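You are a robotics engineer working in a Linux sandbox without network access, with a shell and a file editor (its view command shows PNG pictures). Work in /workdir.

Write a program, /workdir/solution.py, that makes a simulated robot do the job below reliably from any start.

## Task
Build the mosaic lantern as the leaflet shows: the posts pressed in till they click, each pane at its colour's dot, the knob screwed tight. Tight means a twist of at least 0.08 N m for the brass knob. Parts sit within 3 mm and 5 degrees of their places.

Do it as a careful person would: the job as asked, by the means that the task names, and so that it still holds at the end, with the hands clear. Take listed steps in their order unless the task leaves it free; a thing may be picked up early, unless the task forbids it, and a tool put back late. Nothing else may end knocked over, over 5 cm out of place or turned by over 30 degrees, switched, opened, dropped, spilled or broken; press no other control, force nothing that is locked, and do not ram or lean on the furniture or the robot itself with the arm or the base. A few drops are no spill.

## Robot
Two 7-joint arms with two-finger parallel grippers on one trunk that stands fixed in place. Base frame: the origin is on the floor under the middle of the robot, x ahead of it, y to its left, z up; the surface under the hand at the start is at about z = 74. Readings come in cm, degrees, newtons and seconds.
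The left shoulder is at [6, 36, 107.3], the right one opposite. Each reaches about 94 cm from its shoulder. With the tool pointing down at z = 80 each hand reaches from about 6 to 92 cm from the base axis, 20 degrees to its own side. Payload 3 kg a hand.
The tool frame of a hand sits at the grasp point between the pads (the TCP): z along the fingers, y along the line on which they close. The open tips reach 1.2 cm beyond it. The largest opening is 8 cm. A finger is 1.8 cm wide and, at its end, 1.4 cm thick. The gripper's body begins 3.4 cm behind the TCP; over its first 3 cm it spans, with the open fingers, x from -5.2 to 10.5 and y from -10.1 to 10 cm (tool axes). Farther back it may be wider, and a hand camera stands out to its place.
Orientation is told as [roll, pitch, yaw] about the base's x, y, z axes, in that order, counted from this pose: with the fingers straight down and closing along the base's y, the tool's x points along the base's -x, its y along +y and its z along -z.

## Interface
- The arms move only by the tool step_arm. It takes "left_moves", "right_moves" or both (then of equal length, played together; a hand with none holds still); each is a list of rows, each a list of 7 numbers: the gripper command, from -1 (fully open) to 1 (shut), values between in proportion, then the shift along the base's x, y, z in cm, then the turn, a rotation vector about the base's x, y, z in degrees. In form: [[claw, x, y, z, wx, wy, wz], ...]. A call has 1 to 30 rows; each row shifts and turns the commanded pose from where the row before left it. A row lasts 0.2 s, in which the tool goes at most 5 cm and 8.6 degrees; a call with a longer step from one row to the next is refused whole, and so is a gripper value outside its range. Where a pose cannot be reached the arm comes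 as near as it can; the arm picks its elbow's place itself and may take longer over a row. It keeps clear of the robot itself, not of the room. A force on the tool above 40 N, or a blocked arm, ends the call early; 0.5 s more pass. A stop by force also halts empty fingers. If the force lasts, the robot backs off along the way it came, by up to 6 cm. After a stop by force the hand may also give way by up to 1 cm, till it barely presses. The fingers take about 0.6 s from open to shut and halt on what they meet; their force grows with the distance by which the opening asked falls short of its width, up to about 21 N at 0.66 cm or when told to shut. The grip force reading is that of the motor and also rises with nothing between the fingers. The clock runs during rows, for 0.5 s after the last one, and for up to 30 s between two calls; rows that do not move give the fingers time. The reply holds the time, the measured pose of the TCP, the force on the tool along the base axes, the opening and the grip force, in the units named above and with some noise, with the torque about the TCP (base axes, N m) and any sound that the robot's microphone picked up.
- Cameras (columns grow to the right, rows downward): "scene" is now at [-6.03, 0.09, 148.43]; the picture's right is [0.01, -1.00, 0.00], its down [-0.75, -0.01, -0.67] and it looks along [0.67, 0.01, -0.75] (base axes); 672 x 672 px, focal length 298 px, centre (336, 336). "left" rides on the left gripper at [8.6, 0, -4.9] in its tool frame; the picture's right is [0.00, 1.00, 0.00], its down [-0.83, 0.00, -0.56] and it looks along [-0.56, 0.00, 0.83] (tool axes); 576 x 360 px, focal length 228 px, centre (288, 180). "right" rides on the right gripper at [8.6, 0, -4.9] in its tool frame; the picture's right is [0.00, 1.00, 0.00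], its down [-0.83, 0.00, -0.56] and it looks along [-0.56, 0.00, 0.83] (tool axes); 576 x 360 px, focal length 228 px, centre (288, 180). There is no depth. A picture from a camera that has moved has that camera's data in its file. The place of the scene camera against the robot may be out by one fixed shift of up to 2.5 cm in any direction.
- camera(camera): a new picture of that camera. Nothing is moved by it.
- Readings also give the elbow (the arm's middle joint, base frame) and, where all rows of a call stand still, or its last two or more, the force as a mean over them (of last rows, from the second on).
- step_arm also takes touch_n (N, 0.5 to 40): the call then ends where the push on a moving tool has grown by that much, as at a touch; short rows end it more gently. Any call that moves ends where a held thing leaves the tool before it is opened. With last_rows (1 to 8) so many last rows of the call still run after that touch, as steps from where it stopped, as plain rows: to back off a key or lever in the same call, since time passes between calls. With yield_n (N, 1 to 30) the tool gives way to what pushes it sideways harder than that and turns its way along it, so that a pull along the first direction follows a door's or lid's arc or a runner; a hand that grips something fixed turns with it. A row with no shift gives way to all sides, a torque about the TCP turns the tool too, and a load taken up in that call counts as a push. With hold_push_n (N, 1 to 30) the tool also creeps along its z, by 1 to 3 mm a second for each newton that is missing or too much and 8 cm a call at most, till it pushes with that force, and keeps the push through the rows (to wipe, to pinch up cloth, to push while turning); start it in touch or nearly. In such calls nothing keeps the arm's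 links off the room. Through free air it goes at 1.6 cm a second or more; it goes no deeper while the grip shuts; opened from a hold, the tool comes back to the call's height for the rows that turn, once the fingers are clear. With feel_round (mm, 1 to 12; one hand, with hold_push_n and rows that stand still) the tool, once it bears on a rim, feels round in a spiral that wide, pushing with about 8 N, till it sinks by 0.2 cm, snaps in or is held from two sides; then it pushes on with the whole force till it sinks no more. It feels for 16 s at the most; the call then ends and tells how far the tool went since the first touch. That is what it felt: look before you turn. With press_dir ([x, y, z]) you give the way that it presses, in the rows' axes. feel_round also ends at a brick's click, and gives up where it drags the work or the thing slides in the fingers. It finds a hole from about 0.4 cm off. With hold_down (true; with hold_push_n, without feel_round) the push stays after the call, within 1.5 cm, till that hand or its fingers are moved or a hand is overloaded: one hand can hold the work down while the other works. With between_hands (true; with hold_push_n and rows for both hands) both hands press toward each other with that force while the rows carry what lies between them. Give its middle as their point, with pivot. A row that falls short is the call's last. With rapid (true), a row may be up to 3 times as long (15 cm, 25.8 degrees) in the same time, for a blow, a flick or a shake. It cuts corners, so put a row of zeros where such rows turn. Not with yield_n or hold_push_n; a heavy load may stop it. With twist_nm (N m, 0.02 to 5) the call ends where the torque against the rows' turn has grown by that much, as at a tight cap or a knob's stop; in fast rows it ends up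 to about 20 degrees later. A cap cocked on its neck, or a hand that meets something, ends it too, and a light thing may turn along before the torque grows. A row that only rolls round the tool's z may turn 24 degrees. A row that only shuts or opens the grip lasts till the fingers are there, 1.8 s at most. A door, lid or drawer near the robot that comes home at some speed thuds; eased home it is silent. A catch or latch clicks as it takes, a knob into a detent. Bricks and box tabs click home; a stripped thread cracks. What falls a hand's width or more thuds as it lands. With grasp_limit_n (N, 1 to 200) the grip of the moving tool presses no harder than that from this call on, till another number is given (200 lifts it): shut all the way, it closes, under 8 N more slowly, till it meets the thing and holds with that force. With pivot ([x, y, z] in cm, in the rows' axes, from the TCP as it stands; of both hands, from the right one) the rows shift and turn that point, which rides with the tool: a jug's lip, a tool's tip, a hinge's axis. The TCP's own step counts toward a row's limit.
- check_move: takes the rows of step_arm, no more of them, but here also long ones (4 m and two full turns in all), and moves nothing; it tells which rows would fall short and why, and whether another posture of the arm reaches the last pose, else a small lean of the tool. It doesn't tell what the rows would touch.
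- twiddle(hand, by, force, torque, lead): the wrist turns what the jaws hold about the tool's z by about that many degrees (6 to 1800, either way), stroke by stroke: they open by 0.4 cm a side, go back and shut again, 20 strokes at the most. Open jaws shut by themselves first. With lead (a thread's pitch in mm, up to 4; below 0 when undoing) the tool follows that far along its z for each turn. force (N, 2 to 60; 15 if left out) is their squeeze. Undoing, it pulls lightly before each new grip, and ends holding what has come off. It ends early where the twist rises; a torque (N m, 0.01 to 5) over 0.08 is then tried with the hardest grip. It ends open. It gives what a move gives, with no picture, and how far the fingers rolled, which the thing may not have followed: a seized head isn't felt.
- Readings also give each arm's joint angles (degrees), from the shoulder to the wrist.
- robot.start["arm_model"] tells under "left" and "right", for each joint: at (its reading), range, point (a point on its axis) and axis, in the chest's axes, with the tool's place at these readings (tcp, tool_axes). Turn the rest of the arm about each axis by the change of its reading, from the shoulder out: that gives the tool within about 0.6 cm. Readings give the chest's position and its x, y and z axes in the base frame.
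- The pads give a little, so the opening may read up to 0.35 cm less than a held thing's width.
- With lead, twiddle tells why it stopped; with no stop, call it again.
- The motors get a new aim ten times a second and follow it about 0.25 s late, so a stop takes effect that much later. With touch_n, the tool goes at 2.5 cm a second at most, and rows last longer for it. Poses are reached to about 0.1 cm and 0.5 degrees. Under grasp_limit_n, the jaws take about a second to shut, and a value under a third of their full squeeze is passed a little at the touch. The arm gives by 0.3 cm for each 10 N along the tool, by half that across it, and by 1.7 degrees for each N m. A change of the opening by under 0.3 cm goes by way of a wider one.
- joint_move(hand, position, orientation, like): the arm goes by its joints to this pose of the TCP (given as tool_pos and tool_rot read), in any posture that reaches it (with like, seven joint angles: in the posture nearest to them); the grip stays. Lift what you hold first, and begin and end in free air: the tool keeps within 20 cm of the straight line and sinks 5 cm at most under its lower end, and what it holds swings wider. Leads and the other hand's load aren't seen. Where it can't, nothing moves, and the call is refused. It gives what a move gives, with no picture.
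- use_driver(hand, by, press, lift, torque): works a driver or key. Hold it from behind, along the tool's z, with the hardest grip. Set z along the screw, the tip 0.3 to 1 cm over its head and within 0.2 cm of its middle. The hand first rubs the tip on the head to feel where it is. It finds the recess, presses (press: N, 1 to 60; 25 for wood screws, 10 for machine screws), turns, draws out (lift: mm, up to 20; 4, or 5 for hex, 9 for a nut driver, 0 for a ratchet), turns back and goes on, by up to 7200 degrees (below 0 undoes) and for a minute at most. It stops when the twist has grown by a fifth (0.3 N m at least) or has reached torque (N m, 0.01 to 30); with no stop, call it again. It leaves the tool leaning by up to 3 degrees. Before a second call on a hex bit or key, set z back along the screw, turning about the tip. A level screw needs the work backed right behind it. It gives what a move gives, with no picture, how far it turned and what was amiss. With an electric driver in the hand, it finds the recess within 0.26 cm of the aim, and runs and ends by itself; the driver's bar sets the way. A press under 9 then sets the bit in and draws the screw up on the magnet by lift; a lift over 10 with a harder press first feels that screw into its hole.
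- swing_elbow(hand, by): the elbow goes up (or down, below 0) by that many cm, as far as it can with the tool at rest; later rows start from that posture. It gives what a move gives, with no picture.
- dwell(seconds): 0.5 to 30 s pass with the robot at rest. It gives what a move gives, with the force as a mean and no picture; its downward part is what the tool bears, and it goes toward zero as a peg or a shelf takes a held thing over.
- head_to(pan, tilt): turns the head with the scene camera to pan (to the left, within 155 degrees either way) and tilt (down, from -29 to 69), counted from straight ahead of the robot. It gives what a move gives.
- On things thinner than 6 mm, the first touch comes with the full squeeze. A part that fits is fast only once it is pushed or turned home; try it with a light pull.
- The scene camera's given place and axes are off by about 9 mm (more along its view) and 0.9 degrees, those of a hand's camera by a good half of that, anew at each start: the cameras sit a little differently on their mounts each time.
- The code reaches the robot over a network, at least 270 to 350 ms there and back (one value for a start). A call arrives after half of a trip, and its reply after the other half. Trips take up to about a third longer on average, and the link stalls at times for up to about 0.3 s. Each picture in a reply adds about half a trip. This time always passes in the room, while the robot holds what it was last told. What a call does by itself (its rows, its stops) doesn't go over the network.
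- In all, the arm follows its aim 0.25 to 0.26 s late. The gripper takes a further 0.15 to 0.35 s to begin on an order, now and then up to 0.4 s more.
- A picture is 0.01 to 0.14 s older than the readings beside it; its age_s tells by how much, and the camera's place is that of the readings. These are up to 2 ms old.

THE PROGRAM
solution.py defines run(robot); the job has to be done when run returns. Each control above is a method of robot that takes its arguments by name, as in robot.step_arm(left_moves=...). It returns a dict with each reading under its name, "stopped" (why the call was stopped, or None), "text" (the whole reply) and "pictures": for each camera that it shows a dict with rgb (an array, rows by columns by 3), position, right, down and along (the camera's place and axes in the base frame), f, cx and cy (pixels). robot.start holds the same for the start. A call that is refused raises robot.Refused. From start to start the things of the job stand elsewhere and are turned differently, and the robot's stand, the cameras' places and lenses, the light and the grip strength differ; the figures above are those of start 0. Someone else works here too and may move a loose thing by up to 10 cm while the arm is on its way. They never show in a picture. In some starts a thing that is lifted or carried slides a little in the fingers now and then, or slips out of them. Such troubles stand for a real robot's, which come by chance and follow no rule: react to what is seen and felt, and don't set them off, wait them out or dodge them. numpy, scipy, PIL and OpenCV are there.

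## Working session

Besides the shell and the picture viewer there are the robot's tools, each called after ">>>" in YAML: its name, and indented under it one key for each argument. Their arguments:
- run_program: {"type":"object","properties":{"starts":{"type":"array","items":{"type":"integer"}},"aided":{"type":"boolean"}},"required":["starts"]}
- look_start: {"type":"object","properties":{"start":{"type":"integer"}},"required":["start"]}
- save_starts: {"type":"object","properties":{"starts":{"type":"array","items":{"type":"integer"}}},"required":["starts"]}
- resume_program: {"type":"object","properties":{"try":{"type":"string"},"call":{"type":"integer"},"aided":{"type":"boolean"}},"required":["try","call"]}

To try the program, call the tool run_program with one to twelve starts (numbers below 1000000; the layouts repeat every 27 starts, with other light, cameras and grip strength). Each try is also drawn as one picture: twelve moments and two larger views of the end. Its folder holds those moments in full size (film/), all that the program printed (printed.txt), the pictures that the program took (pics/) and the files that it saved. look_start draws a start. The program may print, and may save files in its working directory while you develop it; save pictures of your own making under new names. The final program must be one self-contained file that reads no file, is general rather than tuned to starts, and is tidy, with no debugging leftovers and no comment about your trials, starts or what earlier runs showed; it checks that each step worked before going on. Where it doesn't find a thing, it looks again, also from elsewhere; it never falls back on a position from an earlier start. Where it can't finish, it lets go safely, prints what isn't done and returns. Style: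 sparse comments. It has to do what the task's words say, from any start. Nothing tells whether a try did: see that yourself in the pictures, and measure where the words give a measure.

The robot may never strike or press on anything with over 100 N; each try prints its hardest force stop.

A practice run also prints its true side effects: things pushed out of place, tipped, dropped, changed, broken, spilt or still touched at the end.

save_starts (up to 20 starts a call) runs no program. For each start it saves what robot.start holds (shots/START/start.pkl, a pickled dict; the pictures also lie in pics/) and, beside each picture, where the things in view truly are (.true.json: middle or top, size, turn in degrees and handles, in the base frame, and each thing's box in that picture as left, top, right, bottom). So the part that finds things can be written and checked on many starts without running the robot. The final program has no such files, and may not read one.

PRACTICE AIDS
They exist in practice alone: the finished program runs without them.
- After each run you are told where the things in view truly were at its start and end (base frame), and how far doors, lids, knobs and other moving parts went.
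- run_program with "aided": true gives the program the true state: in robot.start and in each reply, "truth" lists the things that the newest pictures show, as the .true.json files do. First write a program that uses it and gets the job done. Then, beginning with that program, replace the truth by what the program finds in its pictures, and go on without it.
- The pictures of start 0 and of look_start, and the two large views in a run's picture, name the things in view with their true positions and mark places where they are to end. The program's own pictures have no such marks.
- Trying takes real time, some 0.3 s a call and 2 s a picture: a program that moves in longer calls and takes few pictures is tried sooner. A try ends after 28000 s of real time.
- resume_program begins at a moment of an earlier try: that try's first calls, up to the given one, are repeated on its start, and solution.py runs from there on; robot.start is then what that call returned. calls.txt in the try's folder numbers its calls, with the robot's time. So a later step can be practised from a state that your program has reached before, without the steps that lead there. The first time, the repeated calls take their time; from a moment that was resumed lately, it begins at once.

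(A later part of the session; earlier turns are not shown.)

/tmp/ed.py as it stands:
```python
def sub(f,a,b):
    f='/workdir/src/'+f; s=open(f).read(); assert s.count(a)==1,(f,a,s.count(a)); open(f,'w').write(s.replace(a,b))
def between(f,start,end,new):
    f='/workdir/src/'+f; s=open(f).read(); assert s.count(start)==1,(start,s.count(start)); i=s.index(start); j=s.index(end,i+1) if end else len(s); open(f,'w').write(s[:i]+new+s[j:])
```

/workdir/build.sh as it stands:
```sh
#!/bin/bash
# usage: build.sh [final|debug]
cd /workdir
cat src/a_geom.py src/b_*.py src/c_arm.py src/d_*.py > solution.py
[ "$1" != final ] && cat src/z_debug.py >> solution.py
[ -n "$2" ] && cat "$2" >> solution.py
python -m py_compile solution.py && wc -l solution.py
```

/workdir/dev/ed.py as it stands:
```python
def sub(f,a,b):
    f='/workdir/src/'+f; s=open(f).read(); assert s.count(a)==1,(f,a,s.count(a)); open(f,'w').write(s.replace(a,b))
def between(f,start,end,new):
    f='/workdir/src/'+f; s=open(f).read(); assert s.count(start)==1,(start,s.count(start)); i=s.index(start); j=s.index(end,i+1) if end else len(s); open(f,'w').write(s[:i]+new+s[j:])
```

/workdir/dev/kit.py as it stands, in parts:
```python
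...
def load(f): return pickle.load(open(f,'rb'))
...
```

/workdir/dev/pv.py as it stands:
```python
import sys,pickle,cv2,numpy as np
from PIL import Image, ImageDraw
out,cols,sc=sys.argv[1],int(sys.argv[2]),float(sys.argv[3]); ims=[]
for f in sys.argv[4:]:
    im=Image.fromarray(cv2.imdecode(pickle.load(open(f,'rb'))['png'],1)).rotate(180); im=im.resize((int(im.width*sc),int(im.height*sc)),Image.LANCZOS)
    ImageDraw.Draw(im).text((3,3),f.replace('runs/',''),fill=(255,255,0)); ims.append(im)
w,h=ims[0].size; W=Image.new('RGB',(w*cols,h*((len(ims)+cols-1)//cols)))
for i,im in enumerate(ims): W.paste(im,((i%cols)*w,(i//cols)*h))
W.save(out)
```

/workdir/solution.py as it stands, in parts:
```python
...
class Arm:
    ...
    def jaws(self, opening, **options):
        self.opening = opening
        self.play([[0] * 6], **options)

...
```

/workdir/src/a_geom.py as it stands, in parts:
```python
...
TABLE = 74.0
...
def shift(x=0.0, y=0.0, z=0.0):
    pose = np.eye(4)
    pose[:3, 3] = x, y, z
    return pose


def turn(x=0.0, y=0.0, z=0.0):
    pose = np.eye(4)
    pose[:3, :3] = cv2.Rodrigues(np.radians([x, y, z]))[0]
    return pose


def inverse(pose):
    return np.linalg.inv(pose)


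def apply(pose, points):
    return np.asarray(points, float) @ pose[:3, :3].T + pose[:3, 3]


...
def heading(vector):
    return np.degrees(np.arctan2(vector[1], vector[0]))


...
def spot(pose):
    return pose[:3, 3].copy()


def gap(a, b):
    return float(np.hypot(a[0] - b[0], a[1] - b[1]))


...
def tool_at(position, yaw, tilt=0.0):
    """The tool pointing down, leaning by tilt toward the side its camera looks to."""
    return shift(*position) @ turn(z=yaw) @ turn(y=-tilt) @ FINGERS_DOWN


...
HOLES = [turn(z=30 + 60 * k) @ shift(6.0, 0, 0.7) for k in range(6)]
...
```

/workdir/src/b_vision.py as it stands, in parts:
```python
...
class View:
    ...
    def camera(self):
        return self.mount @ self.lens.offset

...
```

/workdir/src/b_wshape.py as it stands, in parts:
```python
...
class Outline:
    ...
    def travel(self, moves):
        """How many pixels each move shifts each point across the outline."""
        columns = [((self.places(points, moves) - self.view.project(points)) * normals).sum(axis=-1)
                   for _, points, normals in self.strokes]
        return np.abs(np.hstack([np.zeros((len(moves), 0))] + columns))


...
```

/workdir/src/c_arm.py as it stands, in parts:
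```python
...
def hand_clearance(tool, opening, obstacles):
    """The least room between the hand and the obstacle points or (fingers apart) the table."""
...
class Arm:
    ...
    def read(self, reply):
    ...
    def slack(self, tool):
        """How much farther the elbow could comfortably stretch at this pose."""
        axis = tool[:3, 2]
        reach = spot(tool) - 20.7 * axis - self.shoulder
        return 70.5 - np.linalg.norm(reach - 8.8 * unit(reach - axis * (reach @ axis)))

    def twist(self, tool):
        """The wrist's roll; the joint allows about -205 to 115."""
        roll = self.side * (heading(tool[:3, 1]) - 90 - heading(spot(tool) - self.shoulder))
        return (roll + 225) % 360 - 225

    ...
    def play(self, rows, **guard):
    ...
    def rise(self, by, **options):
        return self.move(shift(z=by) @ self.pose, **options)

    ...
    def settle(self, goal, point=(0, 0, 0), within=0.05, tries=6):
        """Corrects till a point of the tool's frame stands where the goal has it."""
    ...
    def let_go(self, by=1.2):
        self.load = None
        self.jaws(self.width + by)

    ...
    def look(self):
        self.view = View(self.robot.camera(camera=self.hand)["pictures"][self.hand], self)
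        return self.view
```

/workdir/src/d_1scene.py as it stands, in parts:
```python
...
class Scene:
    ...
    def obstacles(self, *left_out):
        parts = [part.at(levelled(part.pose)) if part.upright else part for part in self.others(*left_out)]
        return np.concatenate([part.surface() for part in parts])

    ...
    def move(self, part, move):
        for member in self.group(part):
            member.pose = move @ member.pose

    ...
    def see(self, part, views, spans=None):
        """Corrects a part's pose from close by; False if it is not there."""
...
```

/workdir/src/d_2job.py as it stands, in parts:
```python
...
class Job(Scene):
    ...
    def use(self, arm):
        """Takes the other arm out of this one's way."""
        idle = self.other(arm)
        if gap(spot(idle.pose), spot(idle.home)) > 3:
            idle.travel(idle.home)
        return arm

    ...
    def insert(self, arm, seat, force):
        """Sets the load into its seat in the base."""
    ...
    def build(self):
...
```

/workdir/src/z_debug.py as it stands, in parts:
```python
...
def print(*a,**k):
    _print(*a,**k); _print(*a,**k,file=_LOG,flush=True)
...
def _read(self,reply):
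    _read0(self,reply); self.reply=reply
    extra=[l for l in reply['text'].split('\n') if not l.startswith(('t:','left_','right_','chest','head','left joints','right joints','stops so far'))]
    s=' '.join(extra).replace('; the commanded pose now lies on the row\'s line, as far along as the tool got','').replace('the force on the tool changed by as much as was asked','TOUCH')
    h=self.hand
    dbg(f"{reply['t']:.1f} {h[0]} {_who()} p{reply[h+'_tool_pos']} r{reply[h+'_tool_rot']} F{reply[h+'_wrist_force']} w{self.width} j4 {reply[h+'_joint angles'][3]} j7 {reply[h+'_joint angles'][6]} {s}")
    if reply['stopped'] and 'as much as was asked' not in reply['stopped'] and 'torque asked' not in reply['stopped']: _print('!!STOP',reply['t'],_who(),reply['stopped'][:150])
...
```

View /tmp/a.png

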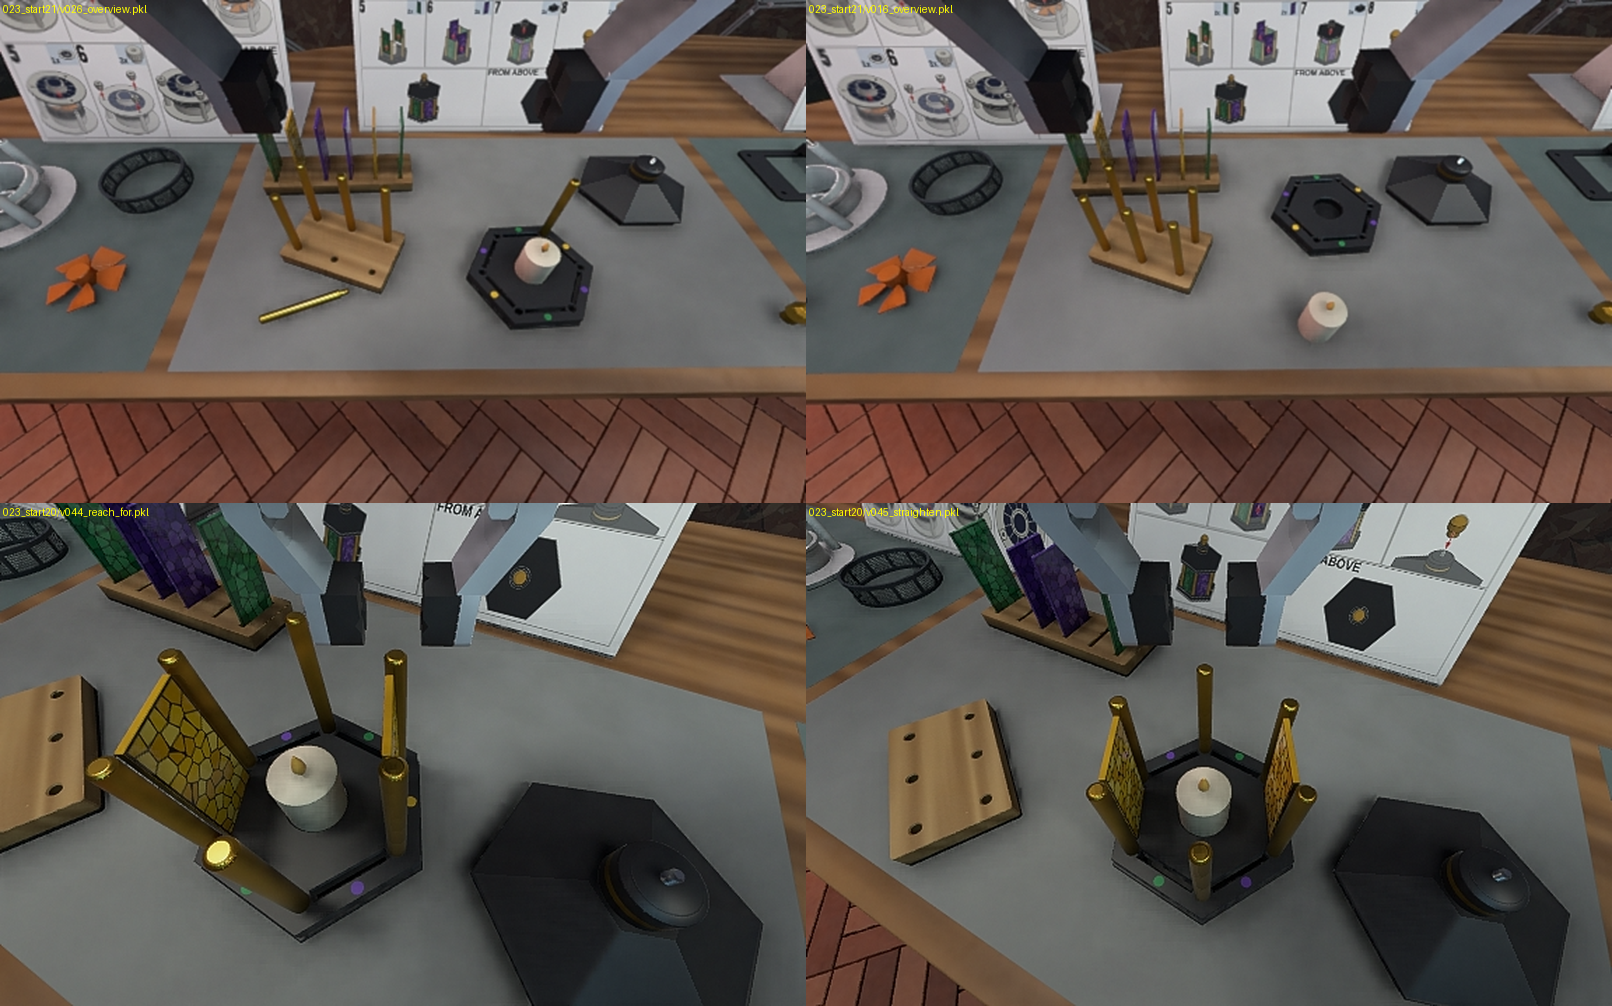

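```bash
cd /workdir && cat > dev/res.py <<'E'
# res.py pklfile test.py : solution = debug build + saved state + test
import sys,pickle,base64,subprocess
d=pickle.load(open(sys.argv[1],'rb')); d.pop('png'); d.pop('truth')
s=f'''
_STATE=_pk.loads(__import__('base64').b64decode({base64.b64encode(pickle.dumps(d))!r}))
def restore(robot):
    job=Job(robot); job.colours=_STATE['colours']
    for a in job.arms: a.lens.offset,a.lens.grey=_STATE['lenses'][a.hand]; a.opening=a.width
    for p,(k,c,pose,car) in zip(job.parts,_STATE['parts']): p.colour,p.pose,p.carrier=c,pose,job.parts[car] if car is not None else None
    return job
'''+open(sys.argv[2]).read()
open('/tmp/extra.py','w').write(s); subprocess.run(['./build.sh','debug','/tmp/extra.py'])
E
python - <<'E'
exec(open('/workdir/dev/ed.py').read())
sub('z_debug.py',"""w{self.width} j4""","""T{reply[h+'_torque']} w{self.width} j4""")
E
cat > /tmp/t1.py <<'E'
def run(robot):
    job=restore(robot); a=job.left; a.opening=0
    def dw(n,s):
        F=[]
        for _ in range(n):
            r=robot.dwell(seconds=s); a.read(r); F.append(list(a.force)+list(r['left_torque']))
        print('dwell',s,np.mean(F,0).round(2),np.std(F,0).round(2))
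    def still(n,k):
        F=[]
        for _ in range(n):
            a.play([[0]*6]*k); F.append(list(a.force)+list(a.reply['left_torque']))
        print('still',k,np.mean(F,0).round(2),np.std(F,0).round(2))
    dw(6,.5); dw(6,1); dw(6,2); print(a.text)
    p0=a.pose.copy()
    a.rise(2.5,pace=.8,rest=0); dw(5,1); still(5,5); print(a.text); a.look()
    a.rise(1.5,pace=.8,rest=0); dw(5,1); a.look()
    a.move(p0,pace=.5); dw(3,1)
    a.move(*[p0@turn(z=z) for z in (2,-2,1,-.6,0)]); dw(3,1)
    a.rise(2.5,pace=.8,rest=0); dw(5,1); a.look()
    a.rise(10,pace=2,rest=0); dw(5,1); a.look()
E
python dev/res.py runs/023_start20/v051_reach_for.pkl /tmp/t1.py
```

```text
1351 solution.py
```

>>> resume_program:
  try: "023_start20"
  call: 240
  aided: true

```text
start 20: the program ran to its end; ended at 602 s after 59 calls; force stops 0; side effects: wl pane green is still touched; picture: runs/024_start20/film.png
truly, at the start (base frame, cm): lantern base middle [76.4, 8.7, 74.9], turned -90.0 degrees; pillar candle middle [56.3, 5.6, 77.3], turned -152.0 degrees; lantern roof middle [70.7, -14.0, 77.2], turned 46.0 degrees; yellow mosaic pane middle [82.9, 35.4, 79.4], turned 0.0 degrees; green mosaic pane middle [82.9, 39.0, 79.4], turned 0.0 degrees; purple mosaic pane middle [82.9, 31.8, 79.4], turned 0.0 degrees; yellow mosaic pane middle [82.9, 24.6, 79.4], turned 0.0 degrees; green mosaic pane middle [82.9, 21.0, 79.4], turned 0.0 degrees; purple mosaic pane middle [82.9, 28.2, 79.4], turned 0.0 degrees; brass knob middle [57.3, -12.8, 75.3], turned -13.0 degrees; brass post middle [63.0, 31.2, 79.8], turned -125.0 degrees; brass post middle [60.2, 27.1, 79.8], turned -125.0 degrees; brass post middle [57.4, 22.9, 79.8], turned -125.0 degrees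; brass post middle [67.2, 28.3, 79.8], turned -125.0 degrees; brass post middle [64.3, 24.2, 79.8], turned -125.0 degrees; brass post middle [61.5, 20.1, 79.8], turned -125.0 degrees
truly, at the end (base frame, cm): lantern base middle [68.3, 4.1, 74.9], turned -94.0 degrees; pillar candle middle [68.2, 4.0, 77.9], turned -151.0 degrees; lantern roof middle [70.7, -14.0, 77.2], turned 46.0 degrees; yellow mosaic pane middle [70.5, -0.6, 79.6], turned 26.0 degrees; green mosaic pane middle [82.7, 39.5, 79.4], turned 1.0 degrees; purple mosaic pane middle [82.8, 31.8, 79.4], turned 1.0 degrees; yellow mosaic pane middle [66.0, 8.7, 79.6], turned 25.0 degrees; green mosaic pane middle [82.9, 21.3, 91.9], turned 2.0 degrees; purple mosaic pane middle [82.8, 28.5, 79.4], turned 1.0 degrees; brass knob middle [57.3, -12.8, 75.3], turned -13.0 degrees; brass post middle [67.8, -1.9, 79.9], turned -124.0 degrees; brass post middle [73.7, 6.7, 79.9], turned -124.0 degrees; brass post middle [73.2, 0.7, 79.9], turned -154.0 degrees; brass post middle [63.3, 7.4, 79.9], turned -139.0 degrees; brass post middle [62.9, 1.5, 79.9], turned 176.0 degrees; brass post middle [68.7, 10.0, 79.9], turned -154.0 degrees
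dwell 0.5 [ 0.33 -0.25  0.23  0.01 -0.01 -0.12] [0.17 0.2  0.29 0.01 0.01 0.01]
dwell 1 [ 0.38 -0.13  0.17  0.   -0.   -0.11] [0.31 0.48 0.39 0.02 0.01 0.02]
dwell 2 [-0.07  0.2  -0.12  0.01 -0.01 -0.08] [0.34 0.61 0.63 0.01 0.02 0.03]
t: 528.2
left_tool_pos: [83.07, 21.27, 82.77]
left_tool_rot: [-0.1, -5.1, 1.7]
left_wrist_force: [0.1, -0.2, -0.9]
left_mean force: [0.39, 0.06, -0.06]
left_torque: [0.01, 0.03, -0.08]
left_width: 0.35
left_grasp_force: 35.4
left_joint angles: [0.0, 60.1, 17.6, 64.2, -20.0, 53.4, 21.5]
left_elbow: [37.32, 33.49, 116.21]
right_tool_pos: [47.91, -41.83, 103.99]
right_tool_rot: [-0.2, 0.0, -0.1]
right_wrist_force: [-0.8, -0.3, 0.8]
right_mean force: [0.02, 0.14, 0.03]
right_torque: [0.01, -0.02, -0.02]
right_width: 8.0
right_grasp_force: 0.1
right_joint angles: [-18.6, -19.7, 10.4, 144.2, 4.0, 55.2, -10.9]
right_elbow: [3.68, -33.6, 139.62]
chest position: [0.0, -0.01, 107.31]
chest axes: [[1.0, 0.0, 0.0], [0.0, 1.0, 0.0], [0.0, 0.0, 1.0]]
head pan, tilt: [-2.3, 39.8]
dwell 1 [-0.26 -0.02  0.14 -0.01 -0.02  0.01] [0.1  0.31 0.48 0.02 0.02 0.03]
still 5 [ 0.1   0.18 -0.7   0.01 -0.02  0.01] [0.51 0.26 0.36 0.03 0.01 0.01]
t: 548.8
left_tool_pos: [83.05, 21.24, 85.27]
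left_tool_rot: [-0.1, -5.1, 1.9]
left_wrist_force: [0.9, 0.4, -0.8]
left_mean force: [0.05, 0.04, -0.1]
left_torque: [-0.01, -0.01, 0.03]
left_width: 0.35
left_grasp_force: 35.5
left_joint angles: [-0.2, 57.7, 17.8, 64.9, -19.4, 55.1, 21.4]
left_elbow: [36.59, 33.71, 117.45]
right_tool_pos: [47.92, -41.82, 103.99]
right_tool_rot: [-0.2, 0.0, -0.1]
right_wrist_force: [-0.5, 0.4, -0.1]
right_mean force: [-0.03, -0.21, 0.2]
right_torque: [0.02, -0.03, -0.02]
right_width: 8.0
right_grasp_force: 0.0
right_joint angles: [-18.6, -19.7, 10.4, 144.2, 4.0, 55.2, -10.9]
right_elbow: [3.68, -33.6, 139.62]
left joints allow a turn about the tool's z of: [240.0, -110.0]
chest position: [0.0, -0.01, 107.31]
chest axes: [[1.0, 0.0, 0.0], [0.0, 1.0, 0.0], [0.0, 0.0, 1.0]]
head pan, tilt: [-2.3, 39.8]
dwell 1 [-0.1  -0.12 -0.16  0.    0.01  0.  ] [0.63 0.39 0.72 0.01 0.01 0.01]
dwell 1 [ 0.4   0.4   0.53  0.02 -0.02 -0.05] [0.43 0.73 0.59 0.01 0.02 0.01]
dwell 1 [-0.2  -1.4  -0.1  -0.09  0.02 -0.03] [0.36 0.29 0.75 0.02 0.02 0.01]
dwell 1 [ 0.4   0.06 -0.1   0.01  0.03 -0.01] [0.59 0.44 0.49 0.01 0.02 0.02]
dwell 1 [ 0.26  0.36 -0.42  0.    0.01 -0.01] [0.45 0.22 0.31 0.02 0.03 0.01]
```

```bash
cd /workdir && ls runs | tail -3 && python - <<'E'
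exec(open('/workdir/dev/ed.py').read())
sub('z_debug.py',"""T{reply[h+'_torque']} w""","""M{reply.get(h+'_mean force','')} T{reply[h+'_torque']} w""")
E
cat > /tmp/t1.py <<'E'
def run(robot):
    job=restore(robot); a=job.left; a.opening=0
    def dw(n,s):
        F=[]
        for _ in range(n):
            r=robot.dwell(seconds=s); a.read(r); F.append(list(r['left_mean force'])+list(r['left_torque']))
        print('dwell',s,np.mean(F,0).round(2),np.std(F,0).round(2))
    def still(n,k):
        F=[]
        for _ in range(n):
            a.play([[0]*6]*k); F.append(list(a.reply['left_mean force'])+list(a.reply['left_torque']))
        print('still',k,np.mean(F,0).round(2),np.std(F,0).round(2))
    p0=a.pose.copy()
    a.rise(2.5,pace=.8,rest=0); dw(6,.5); dw(6,1); dw(6,2); still(6,5); a.look()
    a.move(p0,pace=.5); dw(3,1)
    a.move(*[p0@turn(z=z) for z in (2,-2,1,-.6,0)]); dw(3,1)
    a.rise(2.5,pace=.8,rest=0); dw(5,1); a.look()
    a.rise(10,pace=2,rest=0); dw(5,1); a.look()
E
python dev/res.py runs/023_start20/v051_reach_for.pkl /tmp/t1.py
```

```text
023_start22
023_start23
024_start20
1349 solution.py
```

>>> resume_program:
  try: "023_start20"
  call: 240
  aided: true

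```text
start 20: the program ran to its end; ended at 582 s after 48 calls; force stops 0; side effects: wl pane green is still touched; picture: runs/025_start20/film.png
truly, at the start (base frame, cm): lantern base middle [76.4, 8.7, 74.9], turned -90.0 degrees; pillar candle middle [56.3, 5.6, 77.3], turned -152.0 degrees; lantern roof middle [70.7, -14.0, 77.2], turned 46.0 degrees; yellow mosaic pane middle [82.9, 35.4, 79.4], turned 0.0 degrees; green mosaic pane middle [82.9, 39.0, 79.4], turned 0.0 degrees; purple mosaic pane middle [82.9, 31.8, 79.4], turned 0.0 degrees; yellow mosaic pane middle [82.9, 24.6, 79.4], turned 0.0 degrees; green mosaic pane middle [82.9, 21.0, 79.4], turned 0.0 degrees; purple mosaic pane middle [82.9, 28.2, 79.4], turned 0.0 degrees; brass knob middle [57.3, -12.8, 75.3], turned -13.0 degrees; brass post middle [63.0, 31.2, 79.8], turned -125.0 degrees; brass post middle [60.2, 27.1, 79.8], turned -125.0 degrees; brass post middle [57.4, 22.9, 79.8], turned -125.0 degrees; brass post middle [67.2, 28.3, 79.8], turned -125.0 degrees; brass post middle [64.3, 24.2, 79.8], turned -125.0 degrees; brass post middle [61.5, 20.1, 79.8], turned -125.0 degrees
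truly, at the end (base frame, cm): lantern base middle [68.3, 4.1, 74.9], turned -94.0 degrees; pillar candle middle [68.2, 4.0, 77.9], turned -151.0 degrees; lantern roof middle [70.7, -14.0, 77.2], turned 46.0 degrees; yellow mosaic pane middle [70.5, -0.6, 79.6], turned 26.0 degrees; green mosaic pane middle [82.5, 38.6, 79.4], turned 2.0 degrees; purple mosaic pane middle [82.7, 31.4, 79.4], turned 2.0 degrees; yellow mosaic pane middle [66.0, 8.7, 79.6], turned 25.0 degrees; green mosaic pane middle [82.7, 21.3, 90.6], turned 2.0 degrees; purple mosaic pane middle [82.8, 28.1, 79.4], turned 2.0 degrees; brass knob middle [57.3, -12.8, 75.3], turned -13.0 degrees; brass post middle [67.8, -1.9, 79.9], turned -124.0 degrees; brass post middle [73.7, 6.7, 79.9], turned -124.0 degrees; brass post middle [73.2, 0.7, 79.9], turned -154.0 degrees; brass post middle [63.3, 7.4, 79.9], turned -139.0 degrees; brass post middle [62.9, 1.5, 79.9], turned 176.0 degrees; brass post middle [68.7, 10.0, 79.9], turned -154.0 degrees
dwell 0.5 [ 0.22  0.13 -1.73 -0.03 -0.03 -0.04] [0.18 0.28 0.27 0.03 0.03 0.02]
dwell 1 [ 0.16  0.04 -0.24  0.01 -0.01  0.  ] [0.15 0.09 0.09 0.01 0.02 0.02]
dwell 2 [-0.   -0.02 -0.3  -0.01 -0.    0.  ] [0.06 0.13 0.06 0.02 0.02 0.01]
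still 5 [-0.02  0.01 -0.32  0.01  0.    0.01] [0.1  0.14 0.14 0.01 0.01 0.02]
dwell 1 [-2.600e+00  1.100e-01  1.882e+01  1.000e-02  1.800e-01  0.000e+00] [0.68 0.15 0.22 0.01 0.04 0.01]
dwell 1 [-2.680e+00 -2.500e-01  3.782e+01  0.000e+00 -0.000e+00  1.000e-02] [1.1  0.32 0.25 0.02 0.02 0.02]
dwell 1 [ 0.27 -0.24  3.08  0.   -0.08 -0.01] [0.3  0.04 0.19 0.01 0.02 0.02]
dwell 1 [-0.14 -0.02 -0.23 -0.01  0.01  0.01] [0.15 0.12 0.1  0.02 0.02 0.01]
```

```bash
cd /workdir
cat > /tmp/t1.py <<'E'
def run(robot):
    job=restore(robot); a=job.left; a.opening=0
    def dw(tag,s=1):
        r=robot.dwell(seconds=s); a.read(r); print(tag,r['left_mean force'],r['left_torque'])
    p0=a.pose.copy()
    for k in range(8):
        if k:
            a.jaws(1.7); a.move(p0@turn(z=(-1)**k*1.5)); a.jaws(0); p0=a.pose.copy()
        print('gripped',a.reply['left_torque'],a.force)
        if k<6:
            a.play([[0,0,0,0,0,z] for z in (1.5,0,-3,0,2.2,0,-.7,0)]); print('wiggled',a.reply['left_torque'],a.force)
        a.rise(.9,pace=.3,rest=0); dw('lifted')
        a.rise(-.9,pace=.3,touch_n=4)
E
python dev/res.py runs/023_start20/v051_reach_for.pkl /tmp/t1.py
```

```text
1344 solution.py
```

>>> resume_program:
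  try: "023_start20"
  call: 240
  aided: true

```text
start 20: the program ran to its end; ended at 583 s after 51 calls; force stops 0; side effects: wl pane green is still touched; picture: runs/026_start20/film.png
truly, at the start (base frame, cm): lantern base middle [76.4, 8.7, 74.9], turned -90.0 degrees; pillar candle middle [56.3, 5.6, 77.3], turned -152.0 degrees; lantern roof middle [70.7, -14.0, 77.2], turned 46.0 degrees; yellow mosaic pane middle [82.9, 35.4, 79.4], turned 0.0 degrees; green mosaic pane middle [82.9, 39.0, 79.4], turned 0.0 degrees; purple mosaic pane middle [82.9, 31.8, 79.4], turned 0.0 degrees; yellow mosaic pane middle [82.9, 24.6, 79.4], turned 0.0 degrees; green mosaic pane middle [82.9, 21.0, 79.4], turned 0.0 degrees; purple mosaic pane middle [82.9, 28.2, 79.4], turned 0.0 degrees; brass knob middle [57.3, -12.8, 75.3], turned -13.0 degrees; brass post middle [63.0, 31.2, 79.8], turned -125.0 degrees; brass post middle [60.2, 27.1, 79.8], turned -125.0 degrees; brass post middle [57.4, 22.9, 79.8], turned -125.0 degrees; brass post middle [67.2, 28.3, 79.8], turned -125.0 degrees; brass post middle [64.3, 24.2, 79.8], turned -125.0 degrees; brass post middle [61.5, 20.1, 79.8], turned -125.0 degrees
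truly, at the end (base frame, cm): lantern base middle [68.3, 4.1, 74.9], turned -94.0 degrees; pillar candle middle [68.2, 4.0, 77.9], turned -151.0 degrees; lantern roof middle [70.7, -14.0, 77.2], turned 46.0 degrees; yellow mosaic pane middle [70.5, -0.6, 79.6], turned 26.0 degrees; green mosaic pane middle [82.3, 39.5, 79.4], turned 2.0 degrees; purple mosaic pane middle [82.6, 31.7, 79.4], turned 2.0 degrees; yellow mosaic pane middle [66.0, 8.7, 79.6], turned 25.0 degrees; green mosaic pane middle [82.9, 21.3, 79.4], turned 3.0 degrees; purple mosaic pane middle [82.7, 28.4, 79.4], turned 2.0 degrees; brass knob middle [57.3, -12.8, 75.3], turned -13.0 degrees; brass post middle [67.8, -1.9, 79.9], turned -124.0 degrees; brass post middle [73.7, 6.7, 79.9], turned -124.0 degrees; brass post middle [73.2, 0.7, 79.9], turned -154.0 degrees; brass post middle [63.3, 7.4, 79.9], turned -139.0 degrees; brass post middle [62.9, 1.5, 79.9], turned 176.0 degrees; brass post middle [68.7, 10.0, 79.9], turned -154.0 degrees
gripped [0.0, -0.01, -0.12] [ 0.8  0.5 -0.3]
wiggled [-0.01, 0.0, 0.0] [ 0.2 -0.2 -0.3]
lifted [0.11, 0.07, -0.14] [0.0, 0.01, 0.02]
gripped [-0.02, -0.03, -0.01] [-0.1 -0.8 -0.5]
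wiggled [-0.03, 0.01, 0.04] [-0.6  0.1 -0.4]
lifted [-0.08, 0.19, 0.02] [-0.01, 0.01, 0.02]
gripped [-0.01, 0.0, 0.01] [ 0.6 -0.5  0.2]
wiggled [0.0, 0.01, -0.03] [-0.1  0.1  1.3]
lifted [-0.13, -0.01, -0.09] [-0.02, 0.02, 0.03]
gripped [0.06, -0.05, -0.03] [-0.3 -0.1  0.1]
wiggled [-0.04, -0.02, 0.01] [-0.6  1.   2.3]
lifted [0.04, -0.13, -0.22] [0.01, -0.02, 0.0]
gripped [0.04, 0.03, 0.02] [ 0.5  0.  -0.1]
wiggled [0.01, 0.0, 0.0] [ 0.6  0.1 -0.7]
lifted [-0.02, -0.07, -0.19] [-0.05, -0.01, 0.04]
gripped [0.12, 0.03, -0.02] [0.4 1.9 0.7]
wiggled [0.01, 0.0, -0.01] [ 0.   0.  -0.8]
lifted [0.28, 0.05, -0.29] [0.02, 0.02, 0.01]
gripped [0.01, 0.0, 0.03] [ 0.1 -0.7 -0.8]
lifted [-0.01, 0.17, -0.32] [-0.01, 0.01, -0.01]
gripped [-0.04, -0.01, -0.03] [-0.9 -1.   0.1]
lifted [0.08, -0.19, -0.29] [-0.05, 0.02, -0.02]
```

```bash
cd /workdir; grep -n " 22[0-9]\.[0-9] s" runs/023_start21/calls.txt; python - <<'E'
import pickle
d=pickle.load(open('/workdir/runs/023_start21/v026_overview.pkl','rb'))
for t in d['truth']:
    if 'post' in t['name'] and t['tilt']>1 or 'candle' in t['name'] or 'knob' in t['name']: print(t)
print(d['t'],[ (k,p[:3,3].round(1),c) for k,_,p,c in d['parts']])
E
```

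```text
112:112 220.7 s step_arm
113:113 222.8 s step_arm
114:114 223.2 s camera
115:115 224.4 s step_arm
116:116 226.8 s step_arm
117:117 227.2 s camera
{'name': 'pillar candle', 'centre': [68.6, 3.6, 77.9], 'size': [3.8, 3.8, 6.6], 'yaw': 82.0, 'tilt': 0, 'foot_top_z': [74.6, 81.2]}
{'name': 'brass knob', 'centre': [62.9, -25.4, 75.3], 'size': [2.5, 2.5, 2.7], 'yaw': -107.0, 'tilt': 0, 'foot_top_z': [74.0, 76.7]}
{'name': 'brass post', 'centre': [64.6, 30.2, 74.6], 'size': [1.1, 1.1, 10.3], 'yaw': 21.0, 'tilt': 90, 'foot_top_z': [73.9, 75.2]}
222.8 [('base', array([68.5,  3.5, 74. ]), None), ('holder', array([72.4, 26.4, 74. ]), None), ('rack', array([86.3, 28. , 74. ]), None), ('roof', array([ 82.9, -15. ,  74. ]), None), ('candle', array([68.7,  3.4, 74.6]), 0), ('knob', array([ 62.7, -25.4,  74. ]), None), ('post', array([73. , 20.8, 74.7]), 1), ('post', array([73.8,  0.8, 74.7]), 0), ('post', array([74.8, 25.5, 74.7]), 1), ('post', array([69.8, 24. , 74. ]), None), ('post', array([76.6, 30.2, 74.7]), 1), ('post', array([71.9, 31.9, 74.7]), 1), ('pane', array([86.5, 19. , 74.4]), 2), ('pane', array([86.4, 22.6, 74.4]), 2), ('pane', array([86.3, 26.2, 74.4]), 2), ('pane', array([86.2, 29.8, 74.4]), 2), ('pane', array([86.1, 33.4, 74.4]), 2), ('pane', array([86. , 37. , 74.4]), 2)]
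```

```bash
cd /workdir && cat > /tmp/t2.py <<'E'
def run(robot):
    job=restore(robot); a=job.left; b=job.right; a.opening=3
    post=job.posts[3]; post.carrier=None
    post.pose=shift(64.6,30.2,74.55)@turn(z=111)@turn(y=90)@shift(z=-5.15)
    g=apply(post.pose,[0,0,2.3]); g[2]=TABLE+1.3
    for tilt in (0,):
        tool=tool_at(g,111,tilt); print(a.twist(tool),a.slack(tool),hand_clearance(tool,3,job.obstacles(post)))
    a.travel(shift(z=12)@tool); v=a.look()
    print(job.see(post,[v],(0,1,1,5,0,0)),post.pose.round(2))
    a.move(shift(z=1)@tool,pace=2); a.move(shift(z=-.5)@tool,pace=.2,touch_n=5); print('touch',a.pose[2,3],a.force,a.stopped)
    a.move(tool); a.jaws(0); print(a.width)
    a.hold=inverse(a.pose)@post.pose; a.hold[1,3]=0; a.load=post
    P=np.array([58,6,TABLE+25]); yaw=heading(P-a.shoulder)
    a.travel(tool_at(P,yaw)); a.look()
    a.move(tool_at(P,yaw,90)); print(a.pose.round(2),post.pose.round(3),a.reply['left_joint angles'],a.reply['left_elbow'],a.stopped)
    robot.camera(camera='scene')
    b.opening=2.4
    top=tool_at(apply(post.pose,[0,0,8.3]),yaw+90); print('taker',b.twist(top),b.slack(top))
    b.travel(shift(z=7)@top); b.look()
    b.move(top,pace=.7,touch_n=8); print(b.stopped,(spot(b.pose)-spot(top)).round(2),b.text[-400:])
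    robot.camera(camera='scene'); b.look(); a.look()
    b.settle(top); b.jaws(0); print(b.width,b.force)
    b.hold=inverse(b.pose)@post.pose; b.hold[1,3]=0; a.let_go(); b.load=post
    a.move(a.pose@shift(z=-8)); print(a.stopped); a.move(tool_at(spot(a.pose),yaw)); print(a.stopped)
    job.use(b)
    hole=sorted(HOLES, key=lambda h: -gap(spot(job.base.pose @ h), job.left.shoulder))[1]
    job.insert(b,hole,14); print(b.text[-200:])
E
python dev/res.py runs/023_start21/v026_overview.pkl /tmp/t2.py
```

```text
1358 solution.py
```

>>> resume_program:
  try: "023_start21"
  call: 114
  aided: true

```text
start 21: the program crashed; ended at 246 s after 7 calls; force stops 1, the hardest at 43 N; side effects: none; picture: runs/027_start21/film.png
truly, at the start (base frame, cm): lantern base middle [78.4, 2.7, 74.9], turned -86.0 degrees; pillar candle middle [61.0, 5.9, 77.3], turned 81.0 degrees; lantern roof middle [83.0, -14.8, 77.2], turned -90.0 degrees; yellow mosaic pane middle [85.8, 33.5, 79.4], turned 2.0 degrees; green mosaic pane middle [85.7, 37.1, 79.4], turned 2.0 degrees; purple mosaic pane middle [86.0, 29.9, 79.4], turned 2.0 degrees; yellow mosaic pane middle [86.2, 22.7, 79.4], turned 2.0 degrees; green mosaic pane middle [86.4, 19.1, 79.4], turned 2.0 degrees; purple mosaic pane middle [86.1, 26.3, 79.4], turned 2.0 degrees; brass knob middle [62.9, -25.4, 75.3], turned -107.0 degrees; brass post middle [71.9, 32.0, 79.8], turned -111.0 degrees; brass post middle [70.1, 27.3, 79.8], turned -111.0 degrees; brass post middle [68.3, 22.6, 79.8], turned -111.0 degrees; brass post middle [76.5, 30.2, 79.8], turned -111.0 degrees; brass post middle [74.8, 25.5, 79.8], turned -111.0 degrees; brass post middle [73.0, 20.8, 79.8], turned -111.0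 degrees
truly, at the end (base frame, cm): lantern base middle [68.5, 3.5, 74.9], turned -87.0 degrees; pillar candle middle [68.6, 3.6, 77.9], turned 82.0 degrees; lantern roof middle [83.0, -14.8, 77.2], turned -90.0 degrees; yellow mosaic pane middle [85.8, 33.5, 79.4], turned 2.0 degrees; green mosaic pane middle [85.7, 37.1, 79.4], turned 2.0 degrees; purple mosaic pane middle [86.0, 29.9, 79.4], turned 2.0 degrees; yellow mosaic pane middle [86.2, 22.7, 79.4], turned 2.0 degrees; green mosaic pane middle [86.4, 19.1, 79.4], turned 2.0 degrees; purple mosaic pane middle [86.1, 26.3, 79.4], turned 2.0 degrees; brass knob middle [62.9, -25.4, 75.3], turned -107.0 degrees; brass post middle [70.8, 32.1, 79.9], turned -78.0 degrees; brass post middle [59.6, 28.4, 74.6], turned -160.0 degrees; brass post middle [73.9, 0.8, 79.9], turned -147.0 degrees; brass post middle [75.6, 30.1, 79.9], turned -106.0 degrees; brass post middle [73.1, 25.1, 79.8], turned -102.0 degrees; brass post middle [71.2, 20.4, 79.8], turned -124.0 degrees
119.07676135749409 17.854296811879223 0.0
True [[-0.   -0.94 -0.35 66.47]
 [ 0.   -0.35  0.94 25.31]
 [-1.    0.    0.   74.55]
 [ 0.    0.    0.    1.  ]]
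!!STOP 230.9  stopped in row 7 (left hand): the force on the tool passed its limit at 43 N (the readings are from after the stop); the commanded pose is now the mea
touch 77.0 [-1.   0.5  0.6] stopped in row 23 (left hand): the force on the tool changed by as much as was asked; the commanded pose now lies on the row's line, as far along as the tool got
0.0
Traceback (most recent call last):
  File "solution.py", line 1345, in run
    a.travel(tool_at(P,yaw)); a.look()
    ~~~~~~~~^^^^^^^^^^^^^^^^
  File "solution.py", line 660, in travel
    return self.move(*over, goal, pace=3.0 if self.load else 4.5, **guard)
           ~~~~~~~~~^^^^^^^^^^^^^^^^^^^^^^^^^^^^^^^^^^^^^^^^^^^^^^^^^^^^^^
  File "solution.py", line 651, in move
    return self.play([row for a, b in legs for row in self.rows(a, b, pace)] + [[0] * 6] * rest, **guard)
           ~~~~~~~~~^^^^^^^^^^^^^^^^^^^^^^^^^^^^^^^^^^^^^^^^^^^^^^^^^^^^^^^^^^^^^^^^^^^^^^^^^^^^^^^^^^^^^
  File "solution.py", line 643, in play
    raise Dropped(f"the {part} slipped out of the fingers", part)
<run_path>.Dropped: ('the post slipped out of the fingers', <<run_path>.Part object at 0x7fe5b339a850>)
```

```bash
cd /workdir && cat > /tmp/t2.py <<'E'
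def run(robot):
    job=restore(robot); a=job.left; b=job.right; a.opening=3
    post=job.posts[3]; post.carrier=None
    post.pose=shift(64.6,30.2,74.55)@turn(z=111)@turn(y=90)@shift(z=-5.15)
    def pick(a,h,yaw):
        g=apply(post.pose,[0,0,h]); g[2]=TABLE+1.3; a.opening=3
        tool=tool_at(g,yaw); c=hand_clearance(tool,3,job.obstacles(post)); print(a.twist(tool),a.slack(tool),c)
        assert c>.5
        job.use(a).travel(shift(z=12)@tool); v=a.look()
        a.move(shift(z=1)@tool,pace=2); a.move(shift(z=-.5)@tool,pace=.2,touch_n=5); print('touch',a.pose[2,3],a.force,a.stopped)
        a.move(tool); a.jaws(0); print(a.width)
        a.hold=inverse(a.pose)@post.pose; a.hold[1,3]=0; a.load=post
    pick(a,9.2,-69)
    place=shift(57,-14,74.6)@turn(z=23)@turn(y=90)@shift(z=-5.15)
    tool=place@inverse(a.hold); print(a.twist(tool),a.slack(tool),hand_clearance(tool,3,job.obstacles(post)))
    a.travel(shift(z=2)@tool); a.move(tool,pace=.3,touch_n=4); a.let_go(2)
    a,b=b,a
    pick(a,2.2,23)
    P=np.array([58,-8,TABLE+24]); yaw=heading(P-a.shoulder)
    a.travel(tool_at(P,yaw)); a.look()
    a.move(tool_at(P,yaw,90)); print(a.pose.round(2),post.pose.round(3),a.reply['right_joint angles'],a.reply['right_elbow'],a.stopped)
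    robot.camera(camera='scene')
    b.opening=2.4
    top=tool_at(apply(post.pose,[0,0,8.3]),yaw-90); print('taker',b.twist(top),b.slack(top))
    b.travel(shift(z=7)@top); b.look()
    b.move(top,pace=.7,touch_n=8); print(b.stopped,(spot(b.pose)-spot(top)).round(2),b.text[-300:])
    robot.camera(camera='scene'); b.look(); a.look()
    b.settle(top); b.jaws(0); print(b.width,b.force)
    b.hold=inverse(b.pose)@post.pose; b.hold[1,3]=0; a.let_go(); b.load=post
    a.move(a.pose@shift(z=-8)); print(a.stopped); a.move(tool_at(spot(a.pose),yaw)); print(a.stopped)
    job.use(b)
    hole=sorted(HOLES, key=lambda h: -gap(spot(job.base.pose @ h), job.left.shoulder))[1]
    job.insert(b,hole,14); print(b.text[-200:])
E
python dev/res.py runs/023_start21/v026_overview.pkl /tmp/t2.py
```

```text
1364 solution.py
```

>>> resume_program:
  try: "023_start21"
  call: 114
  aided: true

```text
start 21: the program crashed; ended at 305 s after 39 calls; force stops 0; side effects: wl post is still touched; picture: runs/028_start21/film.png
truly, at the start (base frame, cm): lantern base middle [78.4, 2.7, 74.9], turned -86.0 degrees; pillar candle middle [61.0, 5.9, 77.3], turned 81.0 degrees; lantern roof middle [83.0, -14.8, 77.2], turned -90.0 degrees; yellow mosaic pane middle [85.8, 33.5, 79.4], turned 2.0 degrees; green mosaic pane middle [85.7, 37.1, 79.4], turned 2.0 degrees; purple mosaic pane middle [86.0, 29.9, 79.4], turned 2.0 degrees; yellow mosaic pane middle [86.2, 22.7, 79.4], turned 2.0 degrees; green mosaic pane middle [86.4, 19.1, 79.4], turned 2.0 degrees; purple mosaic pane middle [86.1, 26.3, 79.4], turned 2.0 degrees; brass knob middle [62.9, -25.4, 75.3], turned -107.0 degrees; brass post middle [71.9, 32.0, 79.8], turned -111.0 degrees; brass post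 middle [70.1, 27.3, 79.8], turned -111.0 degrees; brass post middle [68.3, 22.6, 79.8], turned -111.0 degrees; brass post middle [76.5, 30.2, 79.8], turned -111.0 degrees; brass post middle [74.8, 25.5, 79.8], turned -111.0 degrees; brass post middle [73.0, 20.8, 79.8], turned -111.0 degrees
truly, at the end (base frame, cm): lantern base middle [68.5, 3.5, 74.9], turned -87.0 degrees; pillar candle middle [68.6, 3.6, 77.9], turned 82.0 degrees; lantern roof middle [83.0, -14.8, 77.2], turned -90.0 degrees; yellow mosaic pane middle [85.8, 33.5, 79.4], turned 2.0 degrees; green mosaic pane middle [85.7, 37.1, 79.4], turned 2.0 degrees; purple mosaic pane middle [86.0, 29.9, 79.4], turned 2.0 degrees; yellow mosaic pane middle [86.2, 22.7, 79.4], turned 2.0 degrees; green mosaic pane middle [86.4, 19.1, 79.4], turned 2.0 degrees; purple mosaic pane middle [86.1, 26.3, 79.4], turned 2.0 degrees; brass knob middle [62.9, -25.4, 75.3], turned -107.0 degrees; brass post middle [71.9, 32.0, 79.8], turned -111.0 degrees; brass post middle [60.0, 0.4, 94.7], turned -46.0 degrees; brass post middle [73.9, 0.8, 79.9], turned -147.0 degrees; brass post middle [76.5, 30.2, 79.8], turned -111.0 degrees; brass post middle [74.8, 25.5, 79.8], turned -111.0 degrees; brass post middle [73.0, 20.8, 79.8], turned -111.0 degrees
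-66.97664290536284 20.813714891683397 1.2999999999999972
touch 75.24 [-0.7 -0.8  0.5] stopped in row 8 (left hand): the force on the tool changed by as much as was asked; the commanded pose now lies on the row's line, as far along as the tool got
0.98
-115.60836989522119 5.340128722000443 2.9906264872503723
0.5684978490549497 25.139282873472503 3.236191143098052
touch 75.24 [0.2 0.7 0.6] stopped in row 8 (right hand): the force on the tool changed by as much as was asked; the commanded pose now lies on the row's line, as far along as the tool got
0.97
[[-2.800e-01 -4.700e-01  8.400e-01  5.798e+01]
 [-1.500e-01  8.800e-01  4.400e-01 -8.040e+00]
 [-9.500e-01 -1.000e-02 -3.200e-01  9.804e+01]
 [ 0.000e+00  0.000e+00  0.000e+00  1.000e+00]] [[ 8.3800e-01 -4.7000e-01  2.7600e-01  5.7973e+01]
 [ 4.4700e-01  8.8300e-01  1.4500e-01 -8.0590e+00]
 [-3.1200e-01  2.0000e-03  9.5000e-01  9.5625e+01]
 [ 0.0000e+00  0.0000e+00  0.0000e+00  1.0000e+00]] [-62.0, 79.8, 83.8, 139.3, -163.6, 47.2, 88.8] [27.97, -59.63, 111.97] None
taker -23.402716264349635 7.828873603448336
None [0.09 0.24 0.11]  42.0
right_joint angles: [-62.0, 79.7, 83.8, 139.3, -163.5, 47.2, 88.7]
right_elbow: [27.96, -59.66, 112.27]
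left joints allow a turn about the tool's z of: [210.0, -140.0]
chest position: [0.0, -0.0, 107.3]
chest axes: [[1.0, 0.0, 0.0], [0.0, 1.0, 0.0], [0.0, 0.0, 1.0]]
head pan, tilt: [4.2, 49.1]
1.24 [-6.1 -2.9  3.9]
None
None
   held 298.6 post False q-0.00 [0. 0. 0.] ERR [ 0.09 -1.31  0.72] tilt 1.0/18
   held 301.1 post False q0.00 [0. 0. 0.] ERR [ 0.1  -1.38  0.7 ] tilt 0.2/17
   held 304.0 post False q-0.01 [0. 0. 0.] ERR [ 0.07 -1.36  0.74] tilt 0.0/17
Traceback (most recent call last):
  File "solution.py", line 1364, in run
    job.insert(b,hole,14); print(b.text[-200:])
    ~~~~~~~~~~^^^^^^^^^^^
  File "solution.py", line 1072, in insert
    self.inspect(arm, self.plan_release(arm, self.base.pose @ seat))
    ~~~~~~~~~~~~^^^^^^^^^^^^^^^^^^^^^^^^^^^^^^^^^^^^^^^^^^^^^^^^^^^^
  File "solution.py", line 954, in inspect
    raise Trouble(f"the {arm.load} cannot be seen in the fingers")
<run_path>.Trouble: the post cannot be seen in the fingers
```

```bash
cd /workdir && tail -22 runs/028_start21/log.txt | cut -c1-200; python dev/pv.py /tmp/a.png 3 0.9 runs/028_start21/v00[2-7]*.pkl
```

```text
chest axes: [[1.0, 0.0, 0.0], [0.0, 1.0, 0.0], [0.0, 0.0, 1.0]]
head pan, tilt: [4.2, 49.1]
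   PIC 5 run
   PIC 6 run
286.3 l settle p[60.28, -6.83, 103.53] r[0.1, 0.0, -61.7] F[0.0, 0.6, 0.3] M T[0.05, 0.04, 0.02] w2.4 j4 85.2 j7 -10.6 
287.8 l jaws p[59.93, -7.14, 103.72] r[-1.2, -0.1, -61.9] F[-6.1, -2.9, 3.9] M[-4.01, -1.97, 2.29] T[-0.29, 0.56, -0.01] w1.24 j4 84.8 j7 -11.2 
1.24 [-6.1 -2.9  3.9]
289.7 r jaws<let_go p[58.31, -8.0, 97.86] r[-0.8, -71.7, 28.7] F[0.0, -0.3, -0.1] M[2.76, 1.86, -1.29] T[-0.01, -0.02, -0.02] w2.16 j4 138.7 j7 88.9 
291.3 r  p[51.36, -11.6, 100.77] r[-0.8, -71.7, 29.1] F[-1.0, 0.2, -0.4] M[-0.47, -0.7, 0.05] T[0.0, 0.0, 0.03] w2.16 j4 153.1 j7 88.3 
None
293.8 r  p[50.5, -11.67, 100.8] r[0.1, -19.7, 28.4] F[-30.7, -19.1, 2.3] M T[1.41, -2.25, -0.11] w2.16 j4 139.2 j7 49.1 right hand out of reach, approached as far as the arm can: row 8 (row 8: the arm
None
296.5 r travel<use p[48.73, -41.84, 103.89] r[-0.4, 3.8, 0.0] F[0.6, 0.0, 0.3] M[-0.31, -0.51, 0.07] T[0.01, -0.01, 0.03] w2.16 j4 134.8 j7 37.4 
298.6 l travel<views_from<inspect<insert p[64.97, -1.02, 97.81] r[18.0, -0.2, -56.7] F[-0.1, 0.1, 0.2] M[0.46, 0.38, -0.54] T[0.02, 0.0, -0.01] w1.02 j4 94.4 j7 1.2 
   PIC 7 inspect
   held 298.6 post False q-0.00 [0. 0. 0.] ERR [ 0.09 -1.31  0.72] tilt 1.0/18
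301.1 l travel<views_from<inspect<insert p[71.15, 3.05, 97.92] r[17.2, -0.2, -56.8] F[-1.0, -0.5, -0.5] M[0.29, 0.2, -0.49] T[0.02, -0.02, 0.0] w1.02 j4 85.9 j7 -6.6 
   PIC 8 inspect
   held 301.1 post False q0.00 [0. 0. 0.] ERR [ 0.1  -1.38  0.7 ] tilt 0.2/17
304.0 l travel<views_from<inspect<insert p[59.16, -0.18, 98.07] r[17.0, -0.2, -56.8] F[0.4, -1.1, -0.3] M[-0.11, -0.47, -0.08] T[0.01, 0.03, 0.01] w1.02 j4 107.3 j7 3.0 
   PIC 9 inspect
   held 304.0 post False q-0.01 [0. 0. 0.] ERR [ 0.07 -1.36  0.74] tilt 0.0/17
```

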